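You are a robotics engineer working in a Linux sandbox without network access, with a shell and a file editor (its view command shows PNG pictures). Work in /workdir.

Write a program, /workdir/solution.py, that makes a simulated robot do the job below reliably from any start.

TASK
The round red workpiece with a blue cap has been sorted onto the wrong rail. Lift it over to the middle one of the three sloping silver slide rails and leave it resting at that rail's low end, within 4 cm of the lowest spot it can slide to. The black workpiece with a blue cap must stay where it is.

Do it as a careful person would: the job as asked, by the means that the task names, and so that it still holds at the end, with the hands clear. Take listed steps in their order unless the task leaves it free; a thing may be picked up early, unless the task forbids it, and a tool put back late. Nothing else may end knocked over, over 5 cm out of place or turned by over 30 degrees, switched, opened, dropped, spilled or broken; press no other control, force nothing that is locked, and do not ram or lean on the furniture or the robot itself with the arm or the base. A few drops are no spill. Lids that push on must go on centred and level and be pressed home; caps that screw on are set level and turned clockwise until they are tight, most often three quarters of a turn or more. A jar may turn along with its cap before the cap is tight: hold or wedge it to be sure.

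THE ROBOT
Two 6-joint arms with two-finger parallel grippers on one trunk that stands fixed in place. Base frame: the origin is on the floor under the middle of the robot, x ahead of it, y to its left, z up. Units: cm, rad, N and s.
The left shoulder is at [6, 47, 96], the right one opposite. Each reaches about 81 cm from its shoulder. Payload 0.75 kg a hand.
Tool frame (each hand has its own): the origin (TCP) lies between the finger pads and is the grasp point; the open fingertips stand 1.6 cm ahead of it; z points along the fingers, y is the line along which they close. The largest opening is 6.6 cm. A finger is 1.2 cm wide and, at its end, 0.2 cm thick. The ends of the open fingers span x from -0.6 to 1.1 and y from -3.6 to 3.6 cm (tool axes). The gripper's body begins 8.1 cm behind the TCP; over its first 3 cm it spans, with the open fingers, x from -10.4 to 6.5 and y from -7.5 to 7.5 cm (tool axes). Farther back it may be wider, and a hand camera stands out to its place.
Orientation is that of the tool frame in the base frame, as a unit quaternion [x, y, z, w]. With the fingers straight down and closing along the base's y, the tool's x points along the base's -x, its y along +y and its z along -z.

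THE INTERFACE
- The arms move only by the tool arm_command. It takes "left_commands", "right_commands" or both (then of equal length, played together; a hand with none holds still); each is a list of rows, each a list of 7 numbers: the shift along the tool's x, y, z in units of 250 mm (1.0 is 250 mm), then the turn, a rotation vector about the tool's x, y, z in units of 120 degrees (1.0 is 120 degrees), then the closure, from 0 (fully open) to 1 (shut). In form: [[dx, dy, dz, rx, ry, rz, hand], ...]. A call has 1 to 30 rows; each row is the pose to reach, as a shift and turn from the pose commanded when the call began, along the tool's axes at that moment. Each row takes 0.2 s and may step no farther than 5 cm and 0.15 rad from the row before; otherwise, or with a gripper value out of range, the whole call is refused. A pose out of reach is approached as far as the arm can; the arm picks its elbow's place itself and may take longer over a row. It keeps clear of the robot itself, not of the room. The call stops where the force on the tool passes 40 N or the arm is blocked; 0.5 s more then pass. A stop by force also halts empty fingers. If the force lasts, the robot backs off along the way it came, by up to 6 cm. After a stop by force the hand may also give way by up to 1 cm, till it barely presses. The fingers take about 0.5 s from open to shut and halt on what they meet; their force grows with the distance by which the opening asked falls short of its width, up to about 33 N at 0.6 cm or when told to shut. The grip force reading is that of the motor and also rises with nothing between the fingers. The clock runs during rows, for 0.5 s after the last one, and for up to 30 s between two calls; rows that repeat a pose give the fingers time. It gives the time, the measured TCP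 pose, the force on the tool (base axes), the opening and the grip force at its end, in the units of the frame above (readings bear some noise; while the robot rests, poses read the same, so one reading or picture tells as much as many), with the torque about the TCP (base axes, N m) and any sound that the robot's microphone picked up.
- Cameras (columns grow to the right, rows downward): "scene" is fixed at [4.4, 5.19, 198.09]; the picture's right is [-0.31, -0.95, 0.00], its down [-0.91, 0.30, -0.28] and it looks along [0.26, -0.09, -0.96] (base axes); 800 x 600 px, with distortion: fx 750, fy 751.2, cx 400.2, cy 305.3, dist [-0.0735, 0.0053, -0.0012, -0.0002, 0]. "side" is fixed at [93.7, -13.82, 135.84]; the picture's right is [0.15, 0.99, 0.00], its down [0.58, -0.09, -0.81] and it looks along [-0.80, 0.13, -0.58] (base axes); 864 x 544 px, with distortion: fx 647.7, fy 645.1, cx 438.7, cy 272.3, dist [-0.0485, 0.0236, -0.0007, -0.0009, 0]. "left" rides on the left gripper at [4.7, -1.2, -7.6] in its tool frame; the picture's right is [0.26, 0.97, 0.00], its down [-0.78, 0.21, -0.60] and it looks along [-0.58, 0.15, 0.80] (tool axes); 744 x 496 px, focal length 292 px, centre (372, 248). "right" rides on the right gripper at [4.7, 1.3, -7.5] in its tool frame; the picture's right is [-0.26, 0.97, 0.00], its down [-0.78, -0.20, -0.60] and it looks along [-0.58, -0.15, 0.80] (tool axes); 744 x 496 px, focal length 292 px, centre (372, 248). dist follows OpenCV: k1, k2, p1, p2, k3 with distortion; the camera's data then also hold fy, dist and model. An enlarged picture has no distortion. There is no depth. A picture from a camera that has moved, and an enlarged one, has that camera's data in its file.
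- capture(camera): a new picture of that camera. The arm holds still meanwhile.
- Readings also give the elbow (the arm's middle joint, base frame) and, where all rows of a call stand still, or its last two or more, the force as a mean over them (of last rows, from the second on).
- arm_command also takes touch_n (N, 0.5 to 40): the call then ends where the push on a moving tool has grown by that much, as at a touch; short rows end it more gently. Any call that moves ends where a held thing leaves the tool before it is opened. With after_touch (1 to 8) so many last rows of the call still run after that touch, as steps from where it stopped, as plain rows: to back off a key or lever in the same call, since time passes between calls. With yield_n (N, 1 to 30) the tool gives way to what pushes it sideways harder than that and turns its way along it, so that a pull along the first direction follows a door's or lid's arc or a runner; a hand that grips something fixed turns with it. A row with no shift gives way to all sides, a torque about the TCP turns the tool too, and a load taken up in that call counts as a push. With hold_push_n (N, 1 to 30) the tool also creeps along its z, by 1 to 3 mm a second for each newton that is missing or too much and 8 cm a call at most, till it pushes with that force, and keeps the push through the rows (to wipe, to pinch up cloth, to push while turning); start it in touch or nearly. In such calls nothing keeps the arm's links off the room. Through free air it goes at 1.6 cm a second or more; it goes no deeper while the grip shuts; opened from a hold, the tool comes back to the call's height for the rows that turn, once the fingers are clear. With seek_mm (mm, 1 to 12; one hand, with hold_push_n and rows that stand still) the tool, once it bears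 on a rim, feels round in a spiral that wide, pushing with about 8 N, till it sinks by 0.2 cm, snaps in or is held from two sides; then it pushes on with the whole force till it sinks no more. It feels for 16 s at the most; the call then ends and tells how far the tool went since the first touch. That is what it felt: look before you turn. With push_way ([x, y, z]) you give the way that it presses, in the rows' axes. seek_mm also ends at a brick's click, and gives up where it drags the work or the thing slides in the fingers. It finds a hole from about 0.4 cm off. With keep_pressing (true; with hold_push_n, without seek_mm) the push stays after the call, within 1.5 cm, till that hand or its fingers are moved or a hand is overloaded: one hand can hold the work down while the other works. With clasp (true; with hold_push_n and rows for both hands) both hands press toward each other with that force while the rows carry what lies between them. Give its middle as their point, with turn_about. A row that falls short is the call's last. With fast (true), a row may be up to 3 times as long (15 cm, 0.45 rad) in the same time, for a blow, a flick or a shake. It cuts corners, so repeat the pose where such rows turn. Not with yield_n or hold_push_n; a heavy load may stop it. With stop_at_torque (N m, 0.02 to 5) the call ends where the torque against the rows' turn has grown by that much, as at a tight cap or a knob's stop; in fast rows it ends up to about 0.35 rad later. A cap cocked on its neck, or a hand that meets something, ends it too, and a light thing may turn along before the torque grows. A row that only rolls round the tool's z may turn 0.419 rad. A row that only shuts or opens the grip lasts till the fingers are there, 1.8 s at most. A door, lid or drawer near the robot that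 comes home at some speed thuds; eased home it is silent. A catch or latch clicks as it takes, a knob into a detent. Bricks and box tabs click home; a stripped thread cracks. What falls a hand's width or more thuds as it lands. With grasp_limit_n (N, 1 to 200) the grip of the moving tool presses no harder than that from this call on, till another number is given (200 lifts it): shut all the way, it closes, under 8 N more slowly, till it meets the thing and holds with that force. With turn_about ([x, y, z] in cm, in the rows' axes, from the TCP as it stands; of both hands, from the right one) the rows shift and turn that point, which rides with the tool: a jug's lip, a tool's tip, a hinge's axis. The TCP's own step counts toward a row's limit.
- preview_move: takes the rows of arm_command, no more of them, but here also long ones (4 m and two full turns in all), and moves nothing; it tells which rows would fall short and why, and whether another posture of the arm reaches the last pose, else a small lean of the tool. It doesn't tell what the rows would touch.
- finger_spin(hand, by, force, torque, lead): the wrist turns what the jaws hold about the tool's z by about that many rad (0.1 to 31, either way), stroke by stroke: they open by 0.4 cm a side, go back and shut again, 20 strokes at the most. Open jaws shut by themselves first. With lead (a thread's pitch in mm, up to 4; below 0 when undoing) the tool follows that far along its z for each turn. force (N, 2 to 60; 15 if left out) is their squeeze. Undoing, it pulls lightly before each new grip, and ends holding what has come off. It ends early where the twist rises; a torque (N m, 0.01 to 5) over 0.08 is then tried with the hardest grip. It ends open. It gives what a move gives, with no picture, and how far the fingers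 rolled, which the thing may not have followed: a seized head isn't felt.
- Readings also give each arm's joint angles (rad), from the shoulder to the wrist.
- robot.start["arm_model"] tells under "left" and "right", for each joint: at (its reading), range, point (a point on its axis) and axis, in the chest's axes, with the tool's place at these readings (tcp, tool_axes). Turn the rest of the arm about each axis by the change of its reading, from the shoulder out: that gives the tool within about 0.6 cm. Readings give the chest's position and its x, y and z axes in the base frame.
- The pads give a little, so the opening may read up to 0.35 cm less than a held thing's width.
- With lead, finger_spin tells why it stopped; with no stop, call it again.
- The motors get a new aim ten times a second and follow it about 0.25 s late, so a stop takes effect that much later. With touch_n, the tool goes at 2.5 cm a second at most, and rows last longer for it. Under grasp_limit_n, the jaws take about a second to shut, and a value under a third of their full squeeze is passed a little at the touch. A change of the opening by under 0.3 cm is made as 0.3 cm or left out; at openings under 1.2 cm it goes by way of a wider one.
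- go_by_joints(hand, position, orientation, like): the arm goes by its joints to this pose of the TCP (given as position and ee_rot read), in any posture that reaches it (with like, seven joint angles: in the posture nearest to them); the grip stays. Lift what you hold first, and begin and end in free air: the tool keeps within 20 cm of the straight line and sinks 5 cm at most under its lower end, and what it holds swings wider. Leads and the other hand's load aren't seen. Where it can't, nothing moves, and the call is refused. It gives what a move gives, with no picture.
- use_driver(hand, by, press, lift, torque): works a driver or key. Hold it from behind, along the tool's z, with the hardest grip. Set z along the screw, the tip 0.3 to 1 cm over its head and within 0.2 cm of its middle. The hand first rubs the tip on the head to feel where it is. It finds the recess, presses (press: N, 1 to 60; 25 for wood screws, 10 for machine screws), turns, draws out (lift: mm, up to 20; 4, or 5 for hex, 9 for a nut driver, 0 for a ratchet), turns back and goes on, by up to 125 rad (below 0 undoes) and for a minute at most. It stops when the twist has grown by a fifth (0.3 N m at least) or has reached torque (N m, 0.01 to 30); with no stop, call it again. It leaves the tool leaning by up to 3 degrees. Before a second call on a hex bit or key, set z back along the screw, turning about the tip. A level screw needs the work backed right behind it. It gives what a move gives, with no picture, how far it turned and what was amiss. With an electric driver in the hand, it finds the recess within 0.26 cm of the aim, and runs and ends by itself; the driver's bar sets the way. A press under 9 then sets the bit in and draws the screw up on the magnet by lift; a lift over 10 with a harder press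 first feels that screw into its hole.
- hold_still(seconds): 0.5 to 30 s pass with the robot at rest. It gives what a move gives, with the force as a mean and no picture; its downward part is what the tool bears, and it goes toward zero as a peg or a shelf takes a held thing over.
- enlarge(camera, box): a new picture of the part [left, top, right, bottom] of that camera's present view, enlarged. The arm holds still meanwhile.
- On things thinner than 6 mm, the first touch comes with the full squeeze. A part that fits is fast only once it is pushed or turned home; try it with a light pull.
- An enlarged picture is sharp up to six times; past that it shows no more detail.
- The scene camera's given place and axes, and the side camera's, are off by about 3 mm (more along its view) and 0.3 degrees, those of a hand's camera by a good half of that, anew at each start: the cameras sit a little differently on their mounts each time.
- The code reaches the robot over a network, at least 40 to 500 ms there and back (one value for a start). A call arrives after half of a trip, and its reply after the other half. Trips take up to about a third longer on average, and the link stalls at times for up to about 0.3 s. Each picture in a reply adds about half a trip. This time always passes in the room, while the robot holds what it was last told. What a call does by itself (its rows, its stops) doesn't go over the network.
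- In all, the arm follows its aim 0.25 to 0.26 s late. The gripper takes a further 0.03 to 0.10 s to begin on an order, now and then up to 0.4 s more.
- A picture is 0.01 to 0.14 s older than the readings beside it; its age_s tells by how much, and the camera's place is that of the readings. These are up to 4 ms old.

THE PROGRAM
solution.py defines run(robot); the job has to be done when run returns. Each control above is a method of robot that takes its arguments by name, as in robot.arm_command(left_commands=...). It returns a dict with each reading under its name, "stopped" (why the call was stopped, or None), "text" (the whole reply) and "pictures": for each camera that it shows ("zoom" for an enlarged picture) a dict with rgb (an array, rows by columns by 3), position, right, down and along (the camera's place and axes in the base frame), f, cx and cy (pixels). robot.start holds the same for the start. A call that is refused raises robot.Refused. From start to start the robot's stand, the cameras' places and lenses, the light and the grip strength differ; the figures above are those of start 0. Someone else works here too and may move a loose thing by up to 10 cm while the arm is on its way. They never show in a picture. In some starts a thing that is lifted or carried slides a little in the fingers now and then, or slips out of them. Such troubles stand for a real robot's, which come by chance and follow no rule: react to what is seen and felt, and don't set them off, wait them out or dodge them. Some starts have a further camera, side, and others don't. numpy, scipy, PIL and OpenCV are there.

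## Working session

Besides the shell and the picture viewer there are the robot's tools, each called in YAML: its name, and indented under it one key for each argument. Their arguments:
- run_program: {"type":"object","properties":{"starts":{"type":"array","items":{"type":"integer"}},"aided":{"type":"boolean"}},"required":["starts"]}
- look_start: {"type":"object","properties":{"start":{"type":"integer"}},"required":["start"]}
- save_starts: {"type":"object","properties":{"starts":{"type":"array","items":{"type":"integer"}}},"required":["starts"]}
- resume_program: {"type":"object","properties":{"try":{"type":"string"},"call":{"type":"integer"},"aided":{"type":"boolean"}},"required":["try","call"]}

Start 0 reads:
time: 0.0
left_position: [34.81, 6.77, 102.58]
left_ee_rot: [0.001, 1.0, 0.005, -0.003]
left_force: [0.9, 0.2, 0.5]
left_wrist_torque: [0.02, -0.02, 0.03]
left_gripper_width: 6.59
left_finger_force: 0.0
left_joint angles: [0.949, 0.513, 0.0, 0.944, 0.0, 1.696, 0.948]
left_elbow: [17.59, 30.8, 119.21]
right_position: [31.67, -15.88, 107.64]
right_ee_rot: [0.0, 1.0, -0.004, -0.004]
right_force: [0.2, 0.0, 0.0]
right_wrist_torque: [0.01, 0.0, -0.01]
right_gripper_width: 6.59
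right_finger_force: 0.1
right_joint angles: [0.881, 0.162, 0.0, 1.309, 0.0, 1.682, 0.88]
right_elbow: [12.8, -38.71, 124.6]
chest position: [-0.02, -0.02, 95.99]
chest axes: [[1.0, -0.0002, 0.0], [0.0002, 1.0, 0.0], [0.0, 0.0, 1.0]]
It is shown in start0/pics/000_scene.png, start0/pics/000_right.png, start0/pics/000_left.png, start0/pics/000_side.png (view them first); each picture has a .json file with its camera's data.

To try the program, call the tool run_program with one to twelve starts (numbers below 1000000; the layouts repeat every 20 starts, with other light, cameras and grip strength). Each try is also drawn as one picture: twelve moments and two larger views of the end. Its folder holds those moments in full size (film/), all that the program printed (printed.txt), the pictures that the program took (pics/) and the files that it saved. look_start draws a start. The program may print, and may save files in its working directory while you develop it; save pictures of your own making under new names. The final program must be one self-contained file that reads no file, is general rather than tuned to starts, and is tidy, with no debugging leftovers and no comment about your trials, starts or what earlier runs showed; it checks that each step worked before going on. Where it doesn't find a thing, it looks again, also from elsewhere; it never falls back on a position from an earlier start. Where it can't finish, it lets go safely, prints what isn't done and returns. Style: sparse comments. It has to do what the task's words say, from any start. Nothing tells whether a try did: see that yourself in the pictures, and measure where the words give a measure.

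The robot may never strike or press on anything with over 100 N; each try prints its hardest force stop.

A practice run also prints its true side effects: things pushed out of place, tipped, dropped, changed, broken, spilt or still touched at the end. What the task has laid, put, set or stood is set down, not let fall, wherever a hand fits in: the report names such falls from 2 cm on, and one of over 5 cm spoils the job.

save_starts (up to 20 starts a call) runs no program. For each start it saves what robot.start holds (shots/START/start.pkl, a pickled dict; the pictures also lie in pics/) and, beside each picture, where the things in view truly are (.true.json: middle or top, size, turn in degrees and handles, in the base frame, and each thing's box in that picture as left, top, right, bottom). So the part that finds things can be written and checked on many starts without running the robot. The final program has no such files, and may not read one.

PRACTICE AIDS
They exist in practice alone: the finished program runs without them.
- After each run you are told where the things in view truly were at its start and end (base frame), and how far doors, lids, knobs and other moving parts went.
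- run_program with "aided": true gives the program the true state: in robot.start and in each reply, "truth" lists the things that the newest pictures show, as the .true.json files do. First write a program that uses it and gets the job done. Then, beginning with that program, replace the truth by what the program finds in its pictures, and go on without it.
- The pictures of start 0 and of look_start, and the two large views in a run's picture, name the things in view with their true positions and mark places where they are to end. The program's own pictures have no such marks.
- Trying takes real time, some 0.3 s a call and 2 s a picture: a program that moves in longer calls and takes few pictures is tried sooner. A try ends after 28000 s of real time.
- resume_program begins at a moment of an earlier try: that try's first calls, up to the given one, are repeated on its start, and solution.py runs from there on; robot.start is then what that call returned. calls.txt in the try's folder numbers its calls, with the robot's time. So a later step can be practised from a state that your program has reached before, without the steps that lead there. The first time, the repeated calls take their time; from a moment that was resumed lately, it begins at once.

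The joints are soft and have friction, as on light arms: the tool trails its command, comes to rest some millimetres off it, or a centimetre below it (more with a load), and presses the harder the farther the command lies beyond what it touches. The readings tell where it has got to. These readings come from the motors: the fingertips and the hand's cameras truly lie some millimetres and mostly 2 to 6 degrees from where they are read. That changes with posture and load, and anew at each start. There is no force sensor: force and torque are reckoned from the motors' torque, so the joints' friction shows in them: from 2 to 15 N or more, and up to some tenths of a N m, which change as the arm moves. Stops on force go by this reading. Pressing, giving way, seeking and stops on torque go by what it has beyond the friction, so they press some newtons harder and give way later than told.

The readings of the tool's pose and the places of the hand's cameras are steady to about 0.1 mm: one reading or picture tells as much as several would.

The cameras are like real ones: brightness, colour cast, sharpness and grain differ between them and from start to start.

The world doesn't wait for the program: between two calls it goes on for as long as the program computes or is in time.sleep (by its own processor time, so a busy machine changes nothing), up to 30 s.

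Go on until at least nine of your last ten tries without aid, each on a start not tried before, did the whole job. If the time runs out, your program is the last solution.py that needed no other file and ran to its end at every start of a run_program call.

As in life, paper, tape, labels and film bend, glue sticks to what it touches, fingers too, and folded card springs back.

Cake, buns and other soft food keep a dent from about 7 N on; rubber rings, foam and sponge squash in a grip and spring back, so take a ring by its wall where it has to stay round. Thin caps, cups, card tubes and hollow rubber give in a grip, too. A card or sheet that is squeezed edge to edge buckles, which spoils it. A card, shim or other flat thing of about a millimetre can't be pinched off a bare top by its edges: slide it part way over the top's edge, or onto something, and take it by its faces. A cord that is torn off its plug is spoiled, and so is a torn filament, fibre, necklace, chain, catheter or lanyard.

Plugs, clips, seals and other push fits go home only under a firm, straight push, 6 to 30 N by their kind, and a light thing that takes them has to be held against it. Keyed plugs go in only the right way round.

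```bash
cd /workdir; ls -laR . | head -50; for f in start0/pics/*.json; do echo $f; cat $f; echo; done; nproc; python3 -c "import cv2, scipy, numpy; print(cv2.__version__, scipy.__version__, numpy.__version__)"
```

```text
.:
total 16
drwxr-xr-x  4 agent agent 4096 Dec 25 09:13 .
drwxr-xr-x 22 root  root  4096 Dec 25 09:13 ..
drwxr-xr-x  2 agent agent 4096 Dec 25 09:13 pics
drwxr-xr-x  3 agent agent 4096 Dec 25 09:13 start0

./pics:
total 8
drwxr-xr-x 2 agent agent 4096 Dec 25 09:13 .
drwxr-xr-x 4 agent agent 4096 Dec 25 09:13 ..

./start0:
total 12
drwxr-xr-x 3 agent agent 4096 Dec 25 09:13 .
drwxr-xr-x 4 agent agent 4096 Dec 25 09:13 ..
drwxr-xr-x 2 agent agent 4096 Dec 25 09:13 pics

./start0/pics:
total 2500
drwxr-xr-x 2 agent agent   4096 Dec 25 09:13 .
drwxr-xr-x 3 agent agent   4096 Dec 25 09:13 ..
-rw-r--r-- 1 agent agent    195 Jan  1  1970 000_left.json
-rw-r--r-- 1 agent agent 489942 Jan  1  1970 000_left.png
-rw-r--r-- 1 agent agent    198 Jan  1  1970 000_right.json
-rw-r--r-- 1 agent agent 617987 Jan  1  1970 000_right.png
-rw-r--r-- 1 agent agent    274 Jan  1  1970 000_scene.json
-rw-r--r-- 1 agent agent 795850 Jan  1  1970 000_scene.png
-rw-r--r-- 1 agent agent    274 Jan  1  1970 000_side.json
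-rw-r--r-- 1 agent agent 623149 Jan  1  1970 000_side.png
start0/pics/000_left.json
{"position": [30.17, 5.41, 110.14], "right": [-0.2558, 0.9667, 0.0121], "down": [0.7799, 0.1989, 0.5935], "along": [0.5713, 0.1613, -0.8048], "f": 292.0, "cx": 372.0, "cy": 248.0, "age_s": 0.042}
start0/pics/000_right.json
{"position": [27.04, -14.66, 115.11], "right": [0.2537, 0.9672, -0.0112], "down": [0.7802, -0.1977, 0.5935], "along": [0.5718, -0.1593, -0.8048], "f": 292.0, "cx": 372.0, "cy": 248.0, "age_s": 0.04}
start0/pics/000_scene.json
{"position": [4.4, 5.19, 198.09], "right": [-0.3146, -0.9492, 0.0], "down": [-0.9117, 0.3022, -0.2785], "along": [0.2643, -0.0876, -0.9604], "f": 750.0, "cx": 400.2, "cy": 305.3, "fy": 751.2, "dist": [-0.0735, 0.0053, -0.0012, -0.0002, 0], "model": "radial", "age_s": 0.031}
start0/pics/000_side.json
{"position": [93.7, -13.82, 135.84], "right": [0.1544, 0.988, 0.0], "down": [0.5762, -0.0901, -0.8123], "along": [-0.8026, 0.1254, -0.5832], "f": 647.7, "cx": 438.7, "cy": 272.3, "fy": 645.1, "dist": [-0.0485, 0.0236, -0.0007, -0.0009, 0], "model": "radial", "age_s": 0.027}
2
4.12.0 1.16.1 2.3.5
```

View /workdir/start0/pics/000_scene.png

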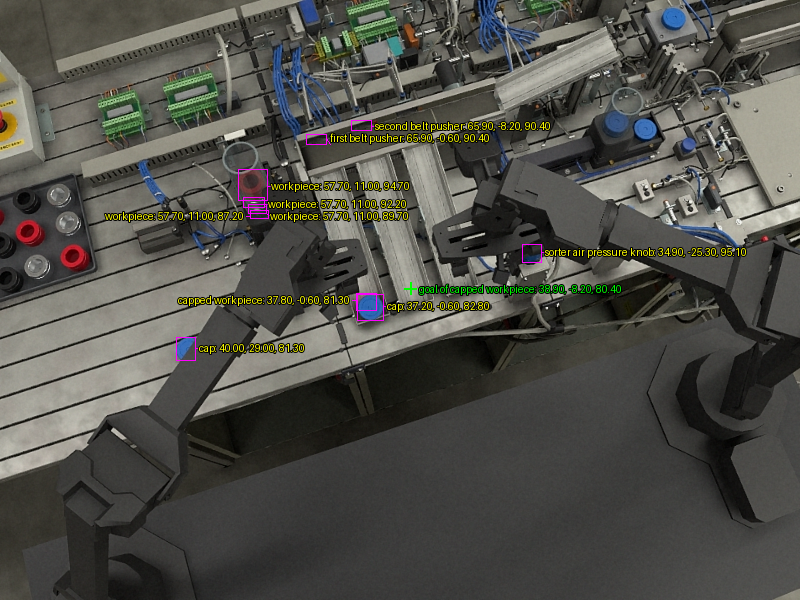

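View /workdir/start0/pics/000_side.png

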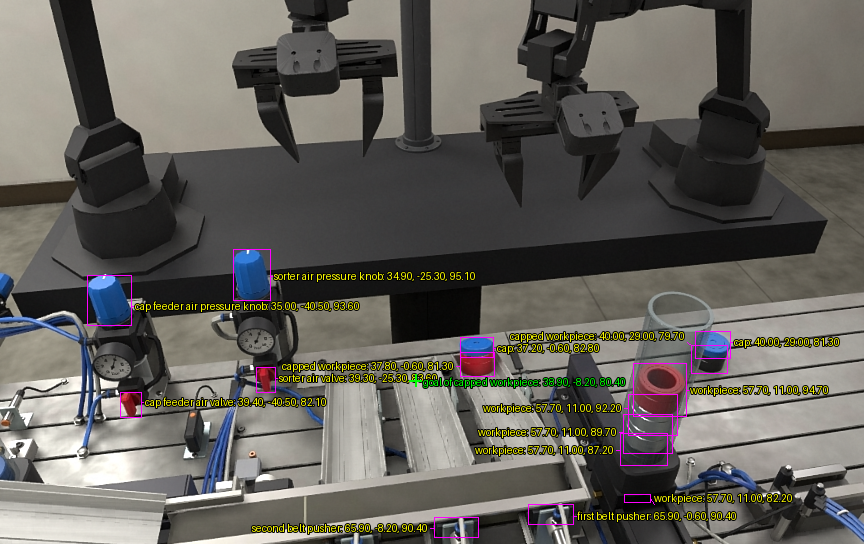

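View /workdir/start0/pics/000_left.png

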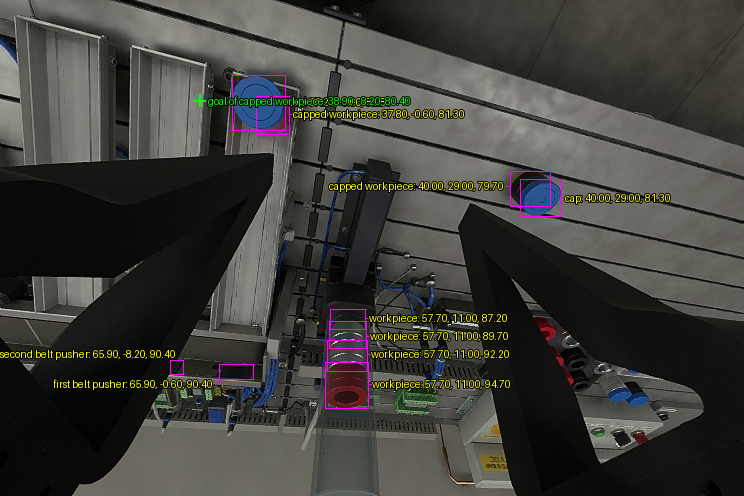

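View /workdir/start0/pics/000_right.png

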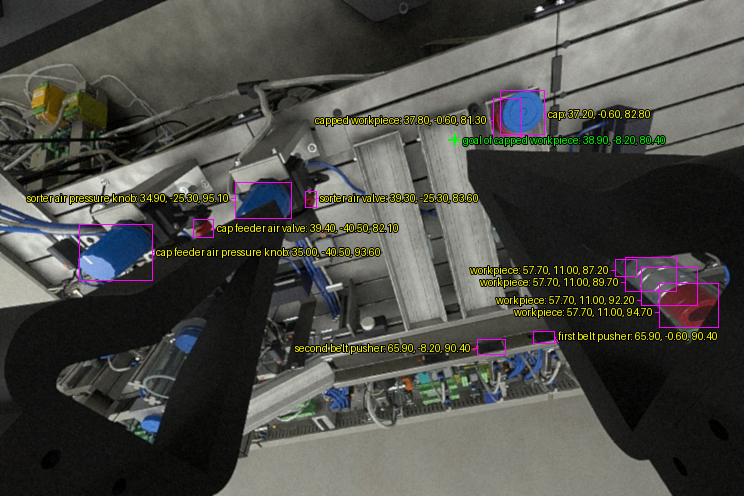

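save_starts:
  starts: [0,1,2,3,4,5,6,7,8,9,10,11,12,13,14,15,16,17,18,19]

```text
shots/0: start.pkl, pics/000_scene.true.json, pics/000_right.true.json, pics/000_left.true.json, pics/000_side.true.json
shots/1: start.pkl, pics/000_scene.true.json, pics/000_right.true.json, pics/000_left.true.json, pics/000_side.true.json
shots/2: start.pkl, pics/000_scene.true.json, pics/000_right.true.json, pics/000_left.true.json, pics/000_side.true.json
shots/3: start.pkl, pics/000_scene.true.json, pics/000_right.true.json, pics/000_left.true.json, pics/000_side.true.json
shots/4: start.pkl, pics/000_scene.true.json, pics/000_right.true.json, pics/000_left.true.json, pics/000_side.true.json
shots/5: start.pkl, pics/000_scene.true.json, pics/000_right.true.json, pics/000_left.true.json, pics/000_side.true.json
shots/6: start.pkl, pics/000_scene.true.json, pics/000_right.true.json, pics/000_left.true.json, pics/000_side.true.json
shots/7: start.pkl, pics/000_scene.true.json, pics/000_right.true.json, pics/000_left.true.json, pics/000_side.true.json
shots/8: start.pkl, pics/000_scene.true.json, pics/000_right.true.json, pics/000_left.true.json, pics/000_side.true.json
shots/9: start.pkl, pics/000_scene.true.json, pics/000_right.true.json, pics/000_left.true.json, pics/000_side.true.json
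shots/10: start.pkl, pics/000_scene.true.json, pics/000_right.true.json, pics/000_left.true.json, pics/000_side.true.json
shots/11: start.pkl, pics/000_scene.true.json, pics/000_right.true.json, pics/000_left.true.json, pics/000_side.true.json
shots/12: start.pkl, pics/000_scene.true.json, pics/000_right.true.json, pics/000_left.true.json, pics/000_side.true.json
shots/13: start.pkl, pics/000_scene.true.json, pics/000_right.true.json, pics/000_left.true.json, pics/000_side.true.json
shots/14: start.pkl, pics/000_scene.true.json, pics/000_right.true.json, pics/000_left.true.json, pics/000_side.true.json
shots/15: start.pkl, pics/000_scene.true.json, pics/000_right.true.json, pics/000_left.true.json, pics/000_side.true.json
shots/16: start.pkl, pics/000_scene.true.json, pics/000_right.true.json, pics/000_left.true.json, pics/000_side.true.json
shots/17: start.pkl, pics/000_scene.true.json, pics/000_right.true.json, pics/000_left.true.json, pics/000_side.true.json
shots/18: start.pkl, pics/000_scene.true.json, pics/000_right.true.json, pics/000_left.true.json, pics/000_side.true.json
shots/19: start.pkl, pics/000_scene.true.json, pics/000_right.true.json, pics/000_left.true.json, pics/000_side.true.json
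```

```bash
cd /workdir; ls -R shots/0 shots/1; python3 - <<'E'
import pickle, json
s=pickle.load(open('shots/0/start.pkl','rb'))
for k,v in s.items():
    if k=='pictures':
        for c,p in v.items(): print(c,{a:(b if a!='rgb' else b.shape) for a,b in p.items()})
    else: print(k,repr(v))
print(open('shots/0/pics/000_scene.true.json').read())
print(open('shots/0/pics/000_side.true.json').read())
E
```

```text
shots/0:
pics
start.pkl

shots/0/pics:
000_left.json
000_left.png
000_left.true.json
000_right.json
000_right.png
000_right.true.json
000_scene.json
000_scene.png
000_scene.true.json
000_side.json
000_side.png
000_side.true.json

shots/1:
pics
start.pkl

shots/1/pics:
000_left.json
000_left.png
000_left.true.json
000_right.json
000_right.png
000_right.true.json
000_scene.json
000_scene.png
000_scene.true.json
000_side.json
000_side.png
000_side.true.json
stopped None
text 'time: 0.0\nleft_position: [34.81, 6.77, 102.58]\nleft_ee_rot: [0.001, 1.0, 0.005, -0.003]\nleft_force: [0.9, 0.2, 0.5]\nleft_wrist_torque: [0.02, -0.02, 0.03]\nleft_gripper_width: 6.59\nleft_finger_force: 0.0\nleft_joint angles: [0.949, 0.513, 0.0, 0.944, 0.0, 1.696, 0.948]\nleft_elbow: [17.59, 30.8, 119.21]\nright_position: [31.67, -15.88, 107.64]\nright_ee_rot: [0.0, 1.0, -0.004, -0.004]\nright_force: [0.2, 0.0, 0.0]\nright_wrist_torque: [0.01, 0.0, -0.01]\nright_gripper_width: 6.59\nright_finger_force: 0.1\nright_joint angles: [0.881, 0.162, 0.0, 1.309, 0.0, 1.682, 0.88]\nright_elbow: [12.8, -38.71, 124.6]\nchest position: [-0.02, -0.02, 95.99]\nchest axes: [[1.0, -0.0002, 0.0], [0.0002, 1.0, 0.0], [0.0, 0.0, 1.0]]'
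time 0.0
left_position [34.81, 6.77, 102.58]
left_ee_rot [0.001, 1.0, 0.005, -0.003]
left_force [0.9, 0.2, 0.5]
left_wrist_torque [0.02, -0.02, 0.03]
left_gripper_width 6.59
left_finger_force 0.0
left_joint angles [0.949, 0.513, 0.0, 0.944, 0.0, 1.696, 0.948]
left_elbow [17.59, 30.8, 119.21]
right_position [31.67, -15.88, 107.64]
right_ee_rot [0.0, 1.0, -0.004, -0.004]
right_force [0.2, 0.0, 0.0]
right_wrist_torque [0.01, 0.0, -0.01]
right_gripper_width 6.59
right_finger_force 0.1
right_joint angles [0.881, 0.162, 0.0, 1.309, 0.0, 1.682, 0.88]
right_elbow [12.8, -38.71, 124.6]
chest position [-0.02, -0.02, 95.99]
chest axes [[1.0, -0.0002, 0.0], [0.0002, 1.0, 0.0], [0.0, 0.0, 1.0]]
scene {'position': array([  4.4 ,   5.19, 198.09]), 'right': array([-0.3146, -0.9492,  0.    ]), 'down': array([-0.9117,  0.3022, -0.2785]), 'along': array([ 0.2643, -0.0876, -0.9604]), 'f': 750.0, 'cx': 400.2, 'cy': 305.3, 'fy': 751.2, 'dist': array([-0.0735,  0.0053, -0.0012, -0.0002,  0.    ]), 'model': 'radial', 'age_s': 0.031, 'rgb': (600, 800, 3)}
right {'position': array([ 27.04, -14.66, 115.11]), 'right': array([ 0.2537,  0.9672, -0.0112]), 'down': array([ 0.7802, -0.1977,  0.5935]), 'along': array([ 0.5718, -0.1593, -0.8048]), 'f': 292.0, 'cx': 372.0, 'cy': 248.0, 'age_s': 0.04, 'rgb': (496, 744, 3)}
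left {'position': array([ 30.17,   5.41, 110.14]), 'right': array([-0.2558,  0.9667,  0.0121]), 'down': array([0.7799, 0.1989, 0.5935]), 'along': array([ 0.5713,  0.1613, -0.8048]), 'f': 292.0, 'cx': 372.0, 'cy': 248.0, 'age_s': 0.042, 'rgb': (496, 744, 3)}
side {'position': array([ 93.7 , -13.82, 135.84]), 'right': array([0.1544, 0.988 , 0.    ]), 'down': array([ 0.5762, -0.0901, -0.8123]), 'along': array([-0.8026,  0.1254, -0.5832]), 'f': 647.7, 'cx': 438.7, 'cy': 272.3, 'fy': 645.1, 'dist': array([-0.0485,  0.0236, -0.0007, -0.0009,  0.    ]), 'model': 'radial', 'age_s': 0.027, 'rgb': (544, 864, 3)}
arm_model {'left': {'at': [0.94928, 0.51382, 0.0, 0.94492, 0.00035, 1.69681, 0.94736], 'range': [[-3.05433, 3.05433], [-1.81514, 1.22173], [0.0, 0.0], [0.03491, 3.10669], [-3.05433, 3.05433], [-1.8326, 2.19911], [-3.05433, 3.05433]], 'point': [[6.0, 47.0, -4.8], [6.0, 47.0, 0.0], [6.0, 47.0, 0.0], [17.61, 30.79, 23.2], [29.18, 14.64, 25.43], [34.96, 6.56, 26.55], [34.88, 6.67, 16.08]], 'axis': [[0.0, 0.0, -1.0], [0.813, 0.5822, 0.0], [0.0, 0.0, 0.0], [0.813, 0.5822, 0.0], [-0.5786, 0.8079, -0.1118], [0.813, 0.5822, -0.0003], [0.0083, -0.0111, 0.9999]], 'slides': [False, False, False, False, False, False, False], 'tcp': [34.8, 6.78, 6.58], 'tool_axes': [[-1.0, 0.0012, 0.0076], [0.0013, 0.9999, 0.0111], [-0.0076, 0.0111, -0.9999]]}, 'right': {'at': [0.88139, 0.16249, 0.0, 1.30935, 0.0, 1.68215, 0.87965], 'range': [[-3.05433, 3.05433], [-1.81514, 1.22173], [0.0, 0.0], [0.03491, 3.10669], [-3.05433, 3.05433], [-1.8326, 2.19911], [-3.05433, 3.05433]], 'point': [[6.0, -47.0, -4.81], [6.0, -47.0, 0.0], [6.0, -47.0, 0.0], [12.82, -38.72, 28.64], [25.48, -23.36, 30.62], [31.81, -15.68, 31.61], [31.73, -15.78, 21.13]], 'axis': [[0.0, 0.0, 1.0], [-0.7717, 0.636, 0.0], [0.0, 0.0, 0.0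], [-0.7717, 0.636, 0.0], [0.6329, 0.7679, 0.0988], [-0.7717, 0.636, 0.0], [-0.0079, -0.0095, -0.9999]], 'slides': [False, False, False, False, False, False, False], 'tcp': [31.66, -15.87, 11.63], 'tool_axes': [[-1.0, -0.001, 0.0071], [-0.0011, 1.0, -0.0095], [-0.0071, -0.0095, -0.9999]]}}
{"time_s": 0.0, "things": [{"name": "capped workpiece", "centre": [37.8, -0.6, 81.3], "size": [4.0, 4.0, 2.5], "yaw": -90.0, "tilt": 21, "foot_top_z": [79.4, 83.2], "box": [356, 293, 376, 310]}, {"name": "second slide rail", "top": [47.3, -8.2, 83.6], "size": [4.3, 21.6], "yaw": -90.0}, {"name": "sorter air pressure knob", "centre": [34.9, -25.3, 95.1], "handles": [[34.9, -25.3, 95.6]], "moves": "turns", "axis": [0.0, 0.0, -1.0], "pivot": [34.9, -25.3, 92.4], "now": 1440.0, "shut_open": [0.0, 2400.0], "box": [522, 244, 541, 262]}, {"name": "cap", "centre": [37.2, -0.6, 82.8], "size": [4.0, 4.0, 1.3], "yaw": -90.0, "tilt": 21, "foot_top_z": [81.5, 84.1], "box": [357, 294, 383, 320]}, {"name": "workpiece", "centre": [57.7, 11.0, 94.7], "size": [4.0, 4.0, 2.5], "yaw": 25.0, "tilt": 0, "foot_top_z": [93.5, 96.0], "box": [238, 169, 267, 200]}, {"name": "workpiece", "centre": [57.7, 11.0, 92.2], "size": [4.0, 4.0, 2.5], "yaw": 2.0, "tilt": 0, "foot_top_z": [91.0, 93.5], "box": [243, 197, 264, 207]}, {"name": "workpiece", "centre": [57.7, 11.0, 89.7], "size": [4.0, 4.0, 2.5], "yaw": -21.0, "tilt": 0, "foot_top_z": [88.5, 91.0], "box": [248, 204, 266, 213]}, {"name": "sorter air valve", "centre": [39.3, -25.3, 83.6], "handles": [[39.7, -25.3, 83.6]], "moves": "turns", "axis": [1.0, 0.0, 0.0], "pivot": [38.9, -25.3, 83.6], "now": 90.0, "shut_open": [0.0, 90.0]}, {"name": "workpiece", "centre": [57.7, 11.0, 87.2], "size": [4.0, 4.0, 2.5], "yaw": -44.0, "tilt": 0, "foot_top_z": [86.0, 88.5], "box":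 [250, 210, 268, 218]}, {"name": "cap feeder air pressure knob", "centre": [35.0, -40.5, 93.6], "handles": [[35.0, -40.5, 94.1]], "moves": "turns", "axis": [0.0, 0.0, -1.0], "pivot": [35.0, -40.5, 90.9], "now": 1440.0, "shut_open": [0.0, 2400.0]}, {"name": "cap", "centre": [40.0, 29.0, 81.3], "size": [4.0, 4.0, 1.3], "yaw": -90.0, "tilt": 0, "foot_top_z": [80.7, 82.0], "box": [176, 337, 195, 360]}, {"name": "workpiece", "centre": [57.7, 11.0, 82.2], "size": [4.0, 4.0, 2.5], "yaw": -90.0, "tilt": 0, "foot_top_z": [81.0, 83.5]}, {"name": "capped workpiece", "centre": [40.0, 29.0, 79.7], "size": [4.0, 4.0, 2.5], "yaw": -90.0, "tilt": 0, "foot_top_z": [78.5, 81.0]}, {"name": "first belt pusher", "centre": [65.9, -0.6, 90.4], "moves": "slides", "axis": [-1.0, 0.0, 0.0], "now": 0.0, "shut_open": [0.0, 6.2], "box": [306, 134, 326, 144]}, {"name": "second belt pusher", "centre": [65.9, -8.2, 90.4], "moves": "slides", "axis": [-1.0, 0.0, 0.0], "now": 0.0, "shut_open": [0.0, 6.2], "box": [351, 120, 371, 130]}, {"name": "cap feeder air valve", "centre": [39.4, -40.5, 82.1], "handles": [[39.8, -40.5, 82.1]], "moves": "turns", "axis": [1.0, 0.0, 0.0], "pivot": [39.0, -40.5, 82.1], "now": 90.0, "shut_open": [0.0, 90.0]}]}
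{"time_s": 0.0, "things": [{"name": "capped workpiece", "centre": [37.8, -0.6, 81.3], "size": [4.0, 4.0, 2.5], "yaw": -90.0, "tilt": 21, "foot_top_z": [79.4, 83.2], "box": [460, 352, 494, 376]}, {"name": "second slide rail", "top": [47.3, -8.2, 83.6], "size": [4.3, 21.6], "yaw": -90.0}, {"name": "sorter air pressure knob", "centre": [34.9, -25.3, 95.1], "handles": [[34.9, -25.3, 95.6]], "moves": "turns", "axis": [0.0, 0.0, -1.0], "pivot": [34.9, -25.3, 92.4], "now": 1440.0, "shut_open": [0.0, 2400.0], "box": [233, 249, 270, 300]}, {"name": "cap", "centre": [37.2, -0.6, 82.8], "size": [4.0, 4.0, 1.3], "yaw": -90.0, "tilt": 21, "foot_top_z": [81.5, 84.1], "box": [460, 337, 493, 357]}, {"name": "workpiece", "centre": [57.7, 11.0, 94.7], "size": [4.0, 4.0, 2.5], "yaw": 25.0, "tilt": 0, "foot_top_z": [93.5, 96.0], "box": [633, 363, 686, 416]}, {"name": "workpiece", "centre": [57.7, 11.0, 92.2], "size": [4.0, 4.0, 2.5], "yaw": 2.0, "tilt": 0, "foot_top_z": [91.0, 93.5], "box": [628, 394, 677, 435]}, {"name": "workpiece", "centre": [57.7, 11.0, 89.7], "size": [4.0, 4.0, 2.5], "yaw": -21.0, "tilt": 0, "foot_top_z": [88.5, 91.0], "box": [623, 414, 672, 453]}, {"name": "sorter air valve", "centre": [39.3, -25.3, 83.6], "handles": [[39.7, -25.3, 83.6]], "moves": "turns", "axis": [1.0, 0.0, 0.0], "pivot": [38.9, -25.3, 83.6], "now": 90.0, "shut_open": [0.0, 90.0], "box": [256, 367, 275, 392]}, {"name": "workpiece", "centre": [57.7, 11.0, 87.2], "size": [4.0, 4.0, 2.5], "yaw": -44.0, "tilt": 0, "foot_top_z": [86.0, 88.5], "box": [620, 433, 667, 465]}, {"name": "cap feeder air pressure knob", "centre": [35.0, -40.5, 93.6], "handles": [[35.0, -40.5, 94.1]], "moves": "turns", "axis": [0.0, 0.0, -1.0], "pivot": [35.0, -40.5, 90.9], "now": 1440.0, "shut_open": [0.0, 2400.0], "box": [87, 275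, 131, 325]}, {"name": "cap", "centre": [40.0, 29.0, 81.3], "size": [4.0, 4.0, 1.3], "yaw": -90.0, "tilt": 0, "foot_top_z": [80.7, 82.0], "box": [695, 331, 730, 358]}, {"name": "workpiece", "centre": [57.7, 11.0, 82.2], "size": [4.0, 4.0, 2.5], "yaw": -90.0, "tilt": 0, "foot_top_z": [81.0, 83.5], "box": [624, 494, 650, 502]}, {"name": "capped workpiece", "centre": [40.0, 29.0, 79.7], "size": [4.0, 4.0, 2.5], "yaw": -90.0, "tilt": 0, "foot_top_z": [78.5, 81.0], "box": [691, 345, 727, 373]}, {"name": "first belt pusher", "centre": [65.9, -0.6, 90.4], "moves": "slides", "axis": [-1.0, 0.0, 0.0], "now": 0.0, "shut_open": [0.0, 6.2], "box": [528, 504, 573, 524]}, {"name": "second belt pusher", "centre": [65.9, -8.2, 90.4], "moves": "slides", "axis": [-1.0, 0.0, 0.0], "now": 0.0, "shut_open": [0.0, 6.2], "box": [434, 517, 478, 537]}, {"name": "cap feeder air valve", "centre": [39.4, -40.5, 82.1], "handles": [[39.8, -40.5, 82.1]], "moves": "turns", "axis": [1.0, 0.0, 0.0], "pivot": [39.0, -40.5, 82.1], "now": 90.0, "shut_open": [0.0, 90.0], "box": [120, 392, 141, 417]}]}
```

```bash
cd /workdir; python3 - <<'E'
import pickle, json, glob, numpy as np, cv2
ims=[]
for i in range(20):
    s=pickle.load(open(f'shots/{i}/start.pkl','rb'))
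    th={}
    for f in glob.glob(f'shots/{i}/pics/*.true.json'):
        for t in json.load(open(f))['things']:
            th[(t['name'],tuple(t.get('centre',t.get('top'))))]=t
    print(i, list(s['pictures']), s['left_position'], s['right_position'], s['chest position'], s['pictures']['scene']['position'], s['pictures']['scene']['rgb'].shape, s['pictures']['scene']['f'])
    for k,t in th.items():
        if k[0] in('capped workpiece','second slide rail','cap','sorter air pressure knob') or 'rail' in k[0]: print('    ',k,t.get('yaw'),t.get('tilt'),t.get('size'))
    im=s['pictures']['scene']['rgb']
    im=cv2.resize(im,(640,480),interpolation=cv2.INTER_AREA)[:,:,::-1].copy()
    cv2.putText(im,str(i),(10,30),0,1,(0,255,255),2)
    ims.append(im)
import os; os.makedirs('dev',exist_ok=True)
for k in range(4):
    a=ims[k*6:k*6+6]
    while len(a)<6:a.append(a[0]*0)
    cv2.imwrite(f'dev/m{k}.jpg',np.vstack([np.hstack(a[:3]),np.hstack(a[3:])]))
E
```

```text
0 ['scene', 'right', 'left', 'side'] [34.81, 6.77, 102.58] [31.67, -15.88, 107.64] [-0.02, -0.02, 95.99] [  4.4    5.19 198.09] (600, 800, 3) 750.0
     ('capped workpiece', (37.8, -0.6, 81.3)) -90.0 21 [4.0, 4.0, 2.5]
     ('second slide rail', (47.3, -8.2, 83.6)) -90.0 None [4.3, 21.6]
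     ('sorter air pressure knob', (34.9, -25.3, 95.1)) None None None
     ('cap', (37.2, -0.6, 82.8)) -90.0 21 [4.0, 4.0, 1.3]
     ('cap', (40.0, 29.0, 81.3)) -90.0 0 [4.0, 4.0, 1.3]
     ('capped workpiece', (40.0, 29.0, 79.7)) -90.0 0 [4.0, 4.0, 2.5]
1 ['scene', 'right', 'left', 'side'] [27.81, 8.41, 105.37] [38.12, -17.18, 99.05] [-0.01, 0.0, 96.0] [ 54.18 -10.89 167.21] (600, 800, 3) 625.3
     ('capped workpiece', (47.8, -0.6, 81.3)) -90.0 21 [4.0, 4.0, 2.5]
     ('second slide rail', (57.3, -8.2, 83.6)) -90.0 None [4.3, 21.6]
     ('sorter air pressure knob', (44.9, -25.3, 95.1)) None None None
     ('cap', (47.2, -0.6, 82.8)) -90.0 21 [4.0, 4.0, 1.3]
     ('cap', (50.0, 29.0, 81.3)) -90.0 0 [4.0, 4.0, 1.3]
     ('capped workpiece', (50.0, 29.0, 79.7)) -90.0 0 [4.0, 4.0, 2.5]
     ('cap', (62.8, -48.5, 88.1)) -5.0 0 [4.0, 4.0, 1.3]
     ('cap', (62.8, -48.5, 86.8)) -22.0 0 [4.0, 4.0, 1.3]
2 ['scene', 'right', 'left', 'side'] [33.39, 11.72, 99.11] [30.42, -18.03, 107.81] [0.0, -0.01, 96.01] [ 63.18   2.23 163.79] (600, 800, 3) 687.8
     ('capped workpiece', (42.8, -0.6, 81.3)) -90.0 21 [4.0, 4.0, 2.5]
     ('second slide rail', (52.3, -8.2, 83.6)) -90.0 None [4.3, 21.6]
     ('sorter air pressure knob', (39.9, -25.3, 95.1)) None None None
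     ('cap', (42.2, -0.6, 82.8)) -90.0 21 [4.0, 4.0, 1.3]
     ('cap', (45.0, 29.0, 81.3)) -90.0 0 [4.0, 4.0, 1.3]
     ('capped workpiece', (45.0, 29.0, 79.7)) -90.0 0 [4.0, 4.0, 2.5]
3 ['scene', 'right', 'left', 'side'] [27.09, 10.29, 107.31] [31.23, -16.76, 110.86] [-0.0, -0.0, 96.02] [ 43.41 -15.73 166.27] (600, 800, 3) 676.8
     ('capped workpiece', (37.8, -0.6, 81.3)) -90.0 21 [4.0, 4.0, 2.5]
     ('second slide rail', (47.3, -8.2, 83.6)) -90.0 None [4.3, 21.6]
     ('sorter air pressure knob', (34.9, -25.3, 95.1)) None None None
     ('cap', (37.2, -0.6, 82.8)) -90.0 21 [4.0, 4.0, 1.3]
     ('cap', (40.0, 29.0, 81.3)) -90.0 0 [4.0, 4.0, 1.3]
     ('capped workpiece', (40.0, 29.0, 79.7)) -90.0 0 [4.0, 4.0, 2.5]
4 ['scene', 'right', 'left', 'side'] [34.57, 7.77, 99.0] [35.68, -21.76, 104.74] [0.02, -0.02, 95.98] [ 58.04  -0.93 167.44] (600, 800, 3) 679.9
     ('capped workpiece', (47.8, -0.6, 81.3)) -90.0 21 [4.0, 4.0, 2.5]
     ('second slide rail', (57.3, -8.2, 83.6)) -90.0 None [4.3, 21.6]
     ('sorter air pressure knob', (44.9, -25.3, 95.1)) None None None
     ('cap', (47.2, -0.6, 82.8)) -90.0 21 [4.0, 4.0, 1.3]
     ('cap', (50.0, 29.0, 81.3)) -90.0 0 [4.0, 4.0, 1.3]
     ('capped workpiece', (50.0, 29.0, 79.7)) -90.0 0 [4.0, 4.0, 2.5]
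     ('cap', (62.8, -48.5, 88.1)) -5.0 0 [4.0, 4.0, 1.3]
5 ['scene', 'right', 'left', 'side'] [34.62, 7.47, 103.07] [26.34, -12.03, 108.36] [0.01, 0.0, 95.99] [ 61.7  -11.17 164.1 ] (600, 800, 3) 619.9
     ('capped workpiece', (42.8, -0.6, 81.3)) -90.0 21 [4.0, 4.0, 2.5]
     ('second slide rail', (52.4, -8.2, 83.6)) -90.0 None [4.3, 21.6]
     ('cap', (42.2, -0.6, 82.8)) -90.0 21 [4.0, 4.0, 1.3]
     ('sorter air pressure knob', (39.9, -25.3, 95.1)) None None None
     ('cap', (45.0, 29.0, 81.3)) -90.0 0 [4.0, 4.0, 1.3]
     ('capped workpiece', (45.0, 29.0, 79.7)) -90.0 0 [4.0, 4.0, 2.5]
6 ['scene', 'right', 'left', 'side'] [34.07, 9.72, 102.64] [30.22, -18.43, 107.48] [-0.0, 0.0, 96.0] [ 27.75  -8.69 167.58] (600, 800, 3) 750.0
     ('capped workpiece', (37.8, -0.6, 81.3)) -90.0 21 [4.0, 4.0, 2.5]
     ('second slide rail', (47.3, -8.2, 83.6)) -90.0 None [4.3, 21.6]
     ('sorter air pressure knob', (34.9, -25.3, 95.1)) None None None
     ('cap', (37.2, -0.6, 82.8)) -90.0 21 [4.0, 4.0, 1.3]
     ('cap', (40.0, 29.0, 81.3)) -90.0 0 [4.0, 4.0, 1.3]
     ('capped workpiece', (40.0, 29.0, 79.7)) -90.0 0 [4.0, 4.0, 2.5]
7 ['scene', 'right', 'left', 'side'] [32.79, 13.46, 104.75] [35.54, -22.06, 107.45] [-0.02, -0.0, 96.0] [ 55.33 -27.79 163.2 ] (600, 800, 3) 750.0
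     ('capped workpiece', (47.8, -0.6, 81.3)) -90.0 21 [4.0, 4.0, 2.5]
     ('second slide rail', (57.3, -8.2, 83.6)) -90.0 None [4.3, 21.6]
     ('sorter air pressure knob', (44.9, -25.3, 95.1)) None None None
     ('cap', (47.2, -0.6, 82.8)) -90.0 21 [4.0, 4.0, 1.3]
     ('cap', (50.0, 29.0, 81.3)) -90.0 0 [4.0, 4.0, 1.3]
     ('capped workpiece', (50.0, 29.0, 79.7)) -90.0 0 [4.0, 4.0, 2.5]
     ('cap', (62.8, -48.5, 88.1)) -5.0 0 [4.0, 4.0, 1.3]
     ('cap', (62.8, -48.5, 86.8)) -22.0 0 [4.0, 4.0, 1.3]
8 ['scene', 'right', 'left', 'side'] [33.12, 12.56, 99.08] [34.81, -23.13, 107.15] [0.01, 0.01, 96.01] [ 41.14 -12.5  168.08] (600, 800, 3) 750.0
     ('capped workpiece', (42.8, -0.6, 81.3)) -90.0 21 [4.0, 4.0, 2.5]
     ('second slide rail', (52.3, -8.2, 83.6)) -90.0 None [4.3, 21.6]
     ('sorter air pressure knob', (39.9, -25.3, 95.1)) None None None
     ('cap', (42.2, -0.6, 82.8)) -90.0 21 [4.0, 4.0, 1.3]
     ('cap', (45.0, 29.0, 81.3)) -90.0 0 [4.0, 4.0, 1.3]
     ('capped workpiece', (45.0, 29.0, 79.7)) -90.0 0 [4.0, 4.0, 2.5]
     ('cap', (57.8, -48.5, 88.1)) -5.0 0 [4.0, 4.0, 1.3]
     ('cap', (57.8, -48.5, 86.8)) -22.0 0 [4.0, 4.0, 1.3]
9 ['scene', 'right', 'left', 'side'] [28.49, 5.64, 104.32] [35.42, -22.18, 104.74] [0.0, 0.0, 96.01] [  8.89 -15.51 164.21] (600, 800, 3) 750.0
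     ('capped workpiece', (37.8, -0.6, 81.3)) -90.0 21 [4.0, 4.0, 2.5]
     ('second slide rail', (47.3, -8.2, 83.6)) -90.0 None [4.3, 21.6]
     ('sorter air pressure knob', (34.9, -25.3, 95.1)) None None None
     ('cap', (37.2, -0.6, 82.8)) -90.0 21 [4.0, 4.0, 1.3]
     ('cap', (40.0, 29.0, 81.3)) -90.0 0 [4.0, 4.0, 1.3]
     ('cap', (52.8, -48.5, 88.1)) -5.0 0 [4.0, 4.0, 1.3]
10 ['scene', 'right', 'left', 'side'] [34.11, 9.31, 99.03] [35.17, -22.7, 105.86] [-0.0, 0.0, 96.02] [ 17.6   -8.29 163.26] (600, 800, 3) 750.0
     ('capped workpiece', (47.8, -0.6, 81.3)) -90.0 21 [4.0, 4.0, 2.5]
     ('second slide rail', (57.3, -8.2, 83.6)) -90.0 None [4.3, 21.6]
     ('sorter air pressure knob', (44.9, -25.3, 95.1)) None None None
     ('cap', (47.2, -0.6, 82.8)) -90.0 21 [4.0, 4.0, 1.3]
     ('cap', (50.0, 29.0, 81.3)) -90.0 0 [4.0, 4.0, 1.3]
     ('capped workpiece', (50.0, 29.0, 79.7)) -90.0 0 [4.0, 4.0, 2.5]
     ('cap', (62.8, -48.5, 88.1)) -5.0 0 [4.0, 4.0, 1.3]
11 ['scene', 'right', 'left', 'side'] [34.65, 7.26, 98.99] [35.28, -22.56, 102.42] [0.01, 0.0, 96.0] [ 17.53 -13.32 165.19] (600, 800, 3) 750.0
     ('capped workpiece', (42.8, -0.6, 81.3)) -90.0 21 [4.0, 4.0, 2.5]
     ('second slide rail', (52.3, -8.2, 83.6)) -90.0 None [4.3, 21.6]
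     ('sorter air pressure knob', (39.9, -25.3, 95.1)) None None None
     ('cap', (42.2, -0.6, 82.8)) -90.0 21 [4.0, 4.0, 1.3]
     ('cap', (45.0, 29.0, 81.3)) -90.0 0 [4.0, 4.0, 1.3]
     ('capped workpiece', (45.0, 29.0, 79.7)) -90.0 0 [4.0, 4.0, 2.5]
     ('cap', (57.8, -48.5, 88.1)) -5.0 0 [4.0, 4.0, 1.3]
     ('cap', (57.8, -48.5, 86.8)) -22.0 0 [4.0, 4.0, 1.3]
12 ['scene', 'right', 'left', 'side'] [34.78, 6.91, 101.78] [36.27, -20.81, 103.39] [-0.01, -0.01, 96.01] [ 13.24   3.09 164.73] (600, 800, 3) 750.0
     ('capped workpiece', (37.8, -0.6, 81.3)) -90.0 21 [4.0, 4.0, 2.5]
     ('second slide rail', (47.3, -8.2, 83.6)) -90.0 None [4.3, 21.6]
     ('sorter air pressure knob', (34.9, -25.3, 95.1)) None None None
     ('cap', (37.2, -0.6, 82.8)) -90.0 21 [4.0, 4.0, 1.3]
     ('cap', (40.0, 29.0, 81.3)) -90.0 0 [4.0, 4.0, 1.3]
     ('capped workpiece', (40.0, 29.0, 79.7)) -90.0 0 [4.0, 4.0, 2.5]
13 ['scene', 'right', 'left', 'side'] [33.98, 9.98, 99.11] [32.49, -14.05, 99.16] [-0.0, -0.01, 96.0] [ 68.33  -1.34 164.26] (600, 800, 3) 652.3
     ('capped workpiece', (47.8, -0.6, 81.3)) -90.0 21 [4.0, 4.0, 2.5]
     ('second slide rail', (57.3, -8.2, 83.6)) -90.0 None [4.3, 21.6]
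     ('sorter air pressure knob', (44.9, -25.3, 95.1)) None None None
     ('cap', (47.2, -0.6, 82.8)) -90.0 21 [4.0, 4.0, 1.3]
     ('cap', (50.0, 29.0, 81.3)) -90.0 0 [4.0, 4.0, 1.3]
     ('capped workpiece', (50.0, 29.0, 79.7)) -90.0 0 [4.0, 4.0, 2.5]
14 ['scene', 'right', 'left', 'side'] [34.12, 9.48, 103.91] [35.93, -21.43, 101.67] [0.01, -0.01, 96.0] [ 61.37  -0.51 165.03] (600, 800, 3) 671.7
     ('capped workpiece', (42.8, -0.6, 81.3)) -90.0 21 [4.0, 4.0, 2.5]
     ('second slide rail', (52.3, -8.2, 83.6)) -90.0 None [4.3, 21.6]
     ('sorter air pressure knob', (39.9, -25.3, 95.1)) None None None
     ('cap', (42.2, -0.6, 82.8)) -90.0 21 [4.0, 4.0, 1.3]
     ('cap', (45.0, 29.0, 81.3)) -90.0 0 [4.0, 4.0, 1.3]
     ('capped workpiece', (45.0, 29.0, 79.7)) -90.0 0 [4.0, 4.0, 2.5]
15 ['scene', 'right', 'left', 'side'] [34.01, 9.94, 98.99] [35.85, -21.51, 104.52] [0.0, -0.0, 96.01] [ 13.02   0.44 162.82] (600, 800, 3) 750.0
     ('capped workpiece', (42.8, -0.6, 81.3)) -90.0 21 [4.0, 4.0, 2.5]
     ('second slide rail', (52.3, -8.2, 83.6)) -90.0 None [4.3, 21.6]
     ('sorter air pressure knob', (39.9, -25.3, 95.1)) None None None
     ('cap', (42.2, -0.6, 82.8)) -90.0 21 [4.0, 4.0, 1.3]
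     ('cap', (45.0, 29.0, 81.3)) -90.0 0 [4.0, 4.0, 1.3]
     ('capped workpiece', (45.0, 29.0, 79.7)) -90.0 0 [4.0, 4.0, 2.5]
16 ['scene', 'right', 'left', 'side'] [27.01, 10.66, 106.26] [34.63, -23.41, 106.28] [0.01, 0.01, 95.99] [ 64.85  -3.19 164.14] (600, 800, 3) 649.8
     ('capped workpiece', (42.8, -0.6, 81.3)) -90.0 21 [4.0, 4.0, 2.5]
     ('second slide rail', (52.3, -8.2, 83.6)) -90.0 None [4.3, 21.6]
     ('sorter air pressure knob', (39.9, -25.3, 95.1)) None None None
     ('cap', (42.2, -0.6, 82.8)) -90.0 21 [4.0, 4.0, 1.3]
     ('cap', (45.0, 29.0, 81.3)) -90.0 0 [4.0, 4.0, 1.3]
     ('capped workpiece', (45.0, 29.0, 79.7)) -90.0 0 [4.0, 4.0, 2.5]
     ('cap', (57.8, -48.5, 88.1)) -5.0 0 [4.0, 4.0, 1.3]
     ('cap', (57.8, -48.5, 86.8)) -22.0 0 [4.0, 4.0, 1.3]
17 ['scene', 'right', 'left', 'side'] [27.71, 8.6, 106.3] [38.03, -17.51, 99.13] [-0.01, -0.0, 95.99] [ 36.87  -8.88 167.83] (600, 800, 3) 750.0
     ('capped workpiece', (42.8, -0.6, 81.3)) -90.0 21 [4.0, 4.0, 2.5]
     ('second slide rail', (52.3, -8.2, 83.6)) -90.0 None [4.3, 21.6]
     ('sorter air pressure knob', (39.9, -25.3, 95.1)) None None None
     ('cap', (42.2, -0.6, 82.8)) -90.0 21 [4.0, 4.0, 1.3]
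     ('cap', (45.0, 29.0, 81.3)) -90.0 0 [4.0, 4.0, 1.3]
     ('capped workpiece', (45.0, 29.0, 79.7)) -90.0 0 [4.0, 4.0, 2.5]
     ('cap', (57.8, -48.5, 88.1)) -5.0 0 [4.0, 4.0, 1.3]
18 ['scene', 'right', 'left', 'side'] [34.5, 7.71, 99.0] [30.01, -18.82, 109.98] [0.0, 0.01, 96.01] [ 56.22   0.8  166.3 ] (600, 800, 3) 692.5
     ('capped workpiece', (42.8, -0.6, 81.3)) -90.0 21 [4.0, 4.0, 2.5]
     ('second slide rail', (52.3, -8.2, 83.6)) -90.0 None [4.3, 21.6]
     ('sorter air pressure knob', (39.9, -25.3, 95.1)) None None None
     ('cap', (42.2, -0.6, 82.8)) -90.0 21 [4.0, 4.0, 1.3]
     ('cap', (45.0, 29.0, 81.3)) -90.0 0 [4.0, 4.0, 1.3]
     ('capped workpiece', (45.0, 29.0, 79.7)) -90.0 0 [4.0, 4.0, 2.5]
19 ['scene', 'right', 'left', 'side'] [32.61, 13.8, 99.09] [30.82, -17.54, 111.02] [0.0, 0.01, 95.98] [ 27.66 -15.61 165.8 ] (600, 800, 3) 750.0
     ('capped workpiece', (42.8, -0.6, 81.3)) -90.0 21 [4.0, 4.0, 2.5]
     ('second slide rail', (52.3, -8.2, 83.6)) -90.0 None [4.3, 21.6]
     ('sorter air pressure knob', (39.9, -25.3, 95.1)) None None None
     ('cap', (42.2, -0.6, 82.8)) -90.0 21 [4.0, 4.0, 1.3]
     ('cap', (45.0, 29.0, 81.3)) -90.0 0 [4.0, 4.0, 1.3]
     ('capped workpiece', (45.0, 29.0, 79.7)) -90.0 0 [4.0, 4.0, 2.5]
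```

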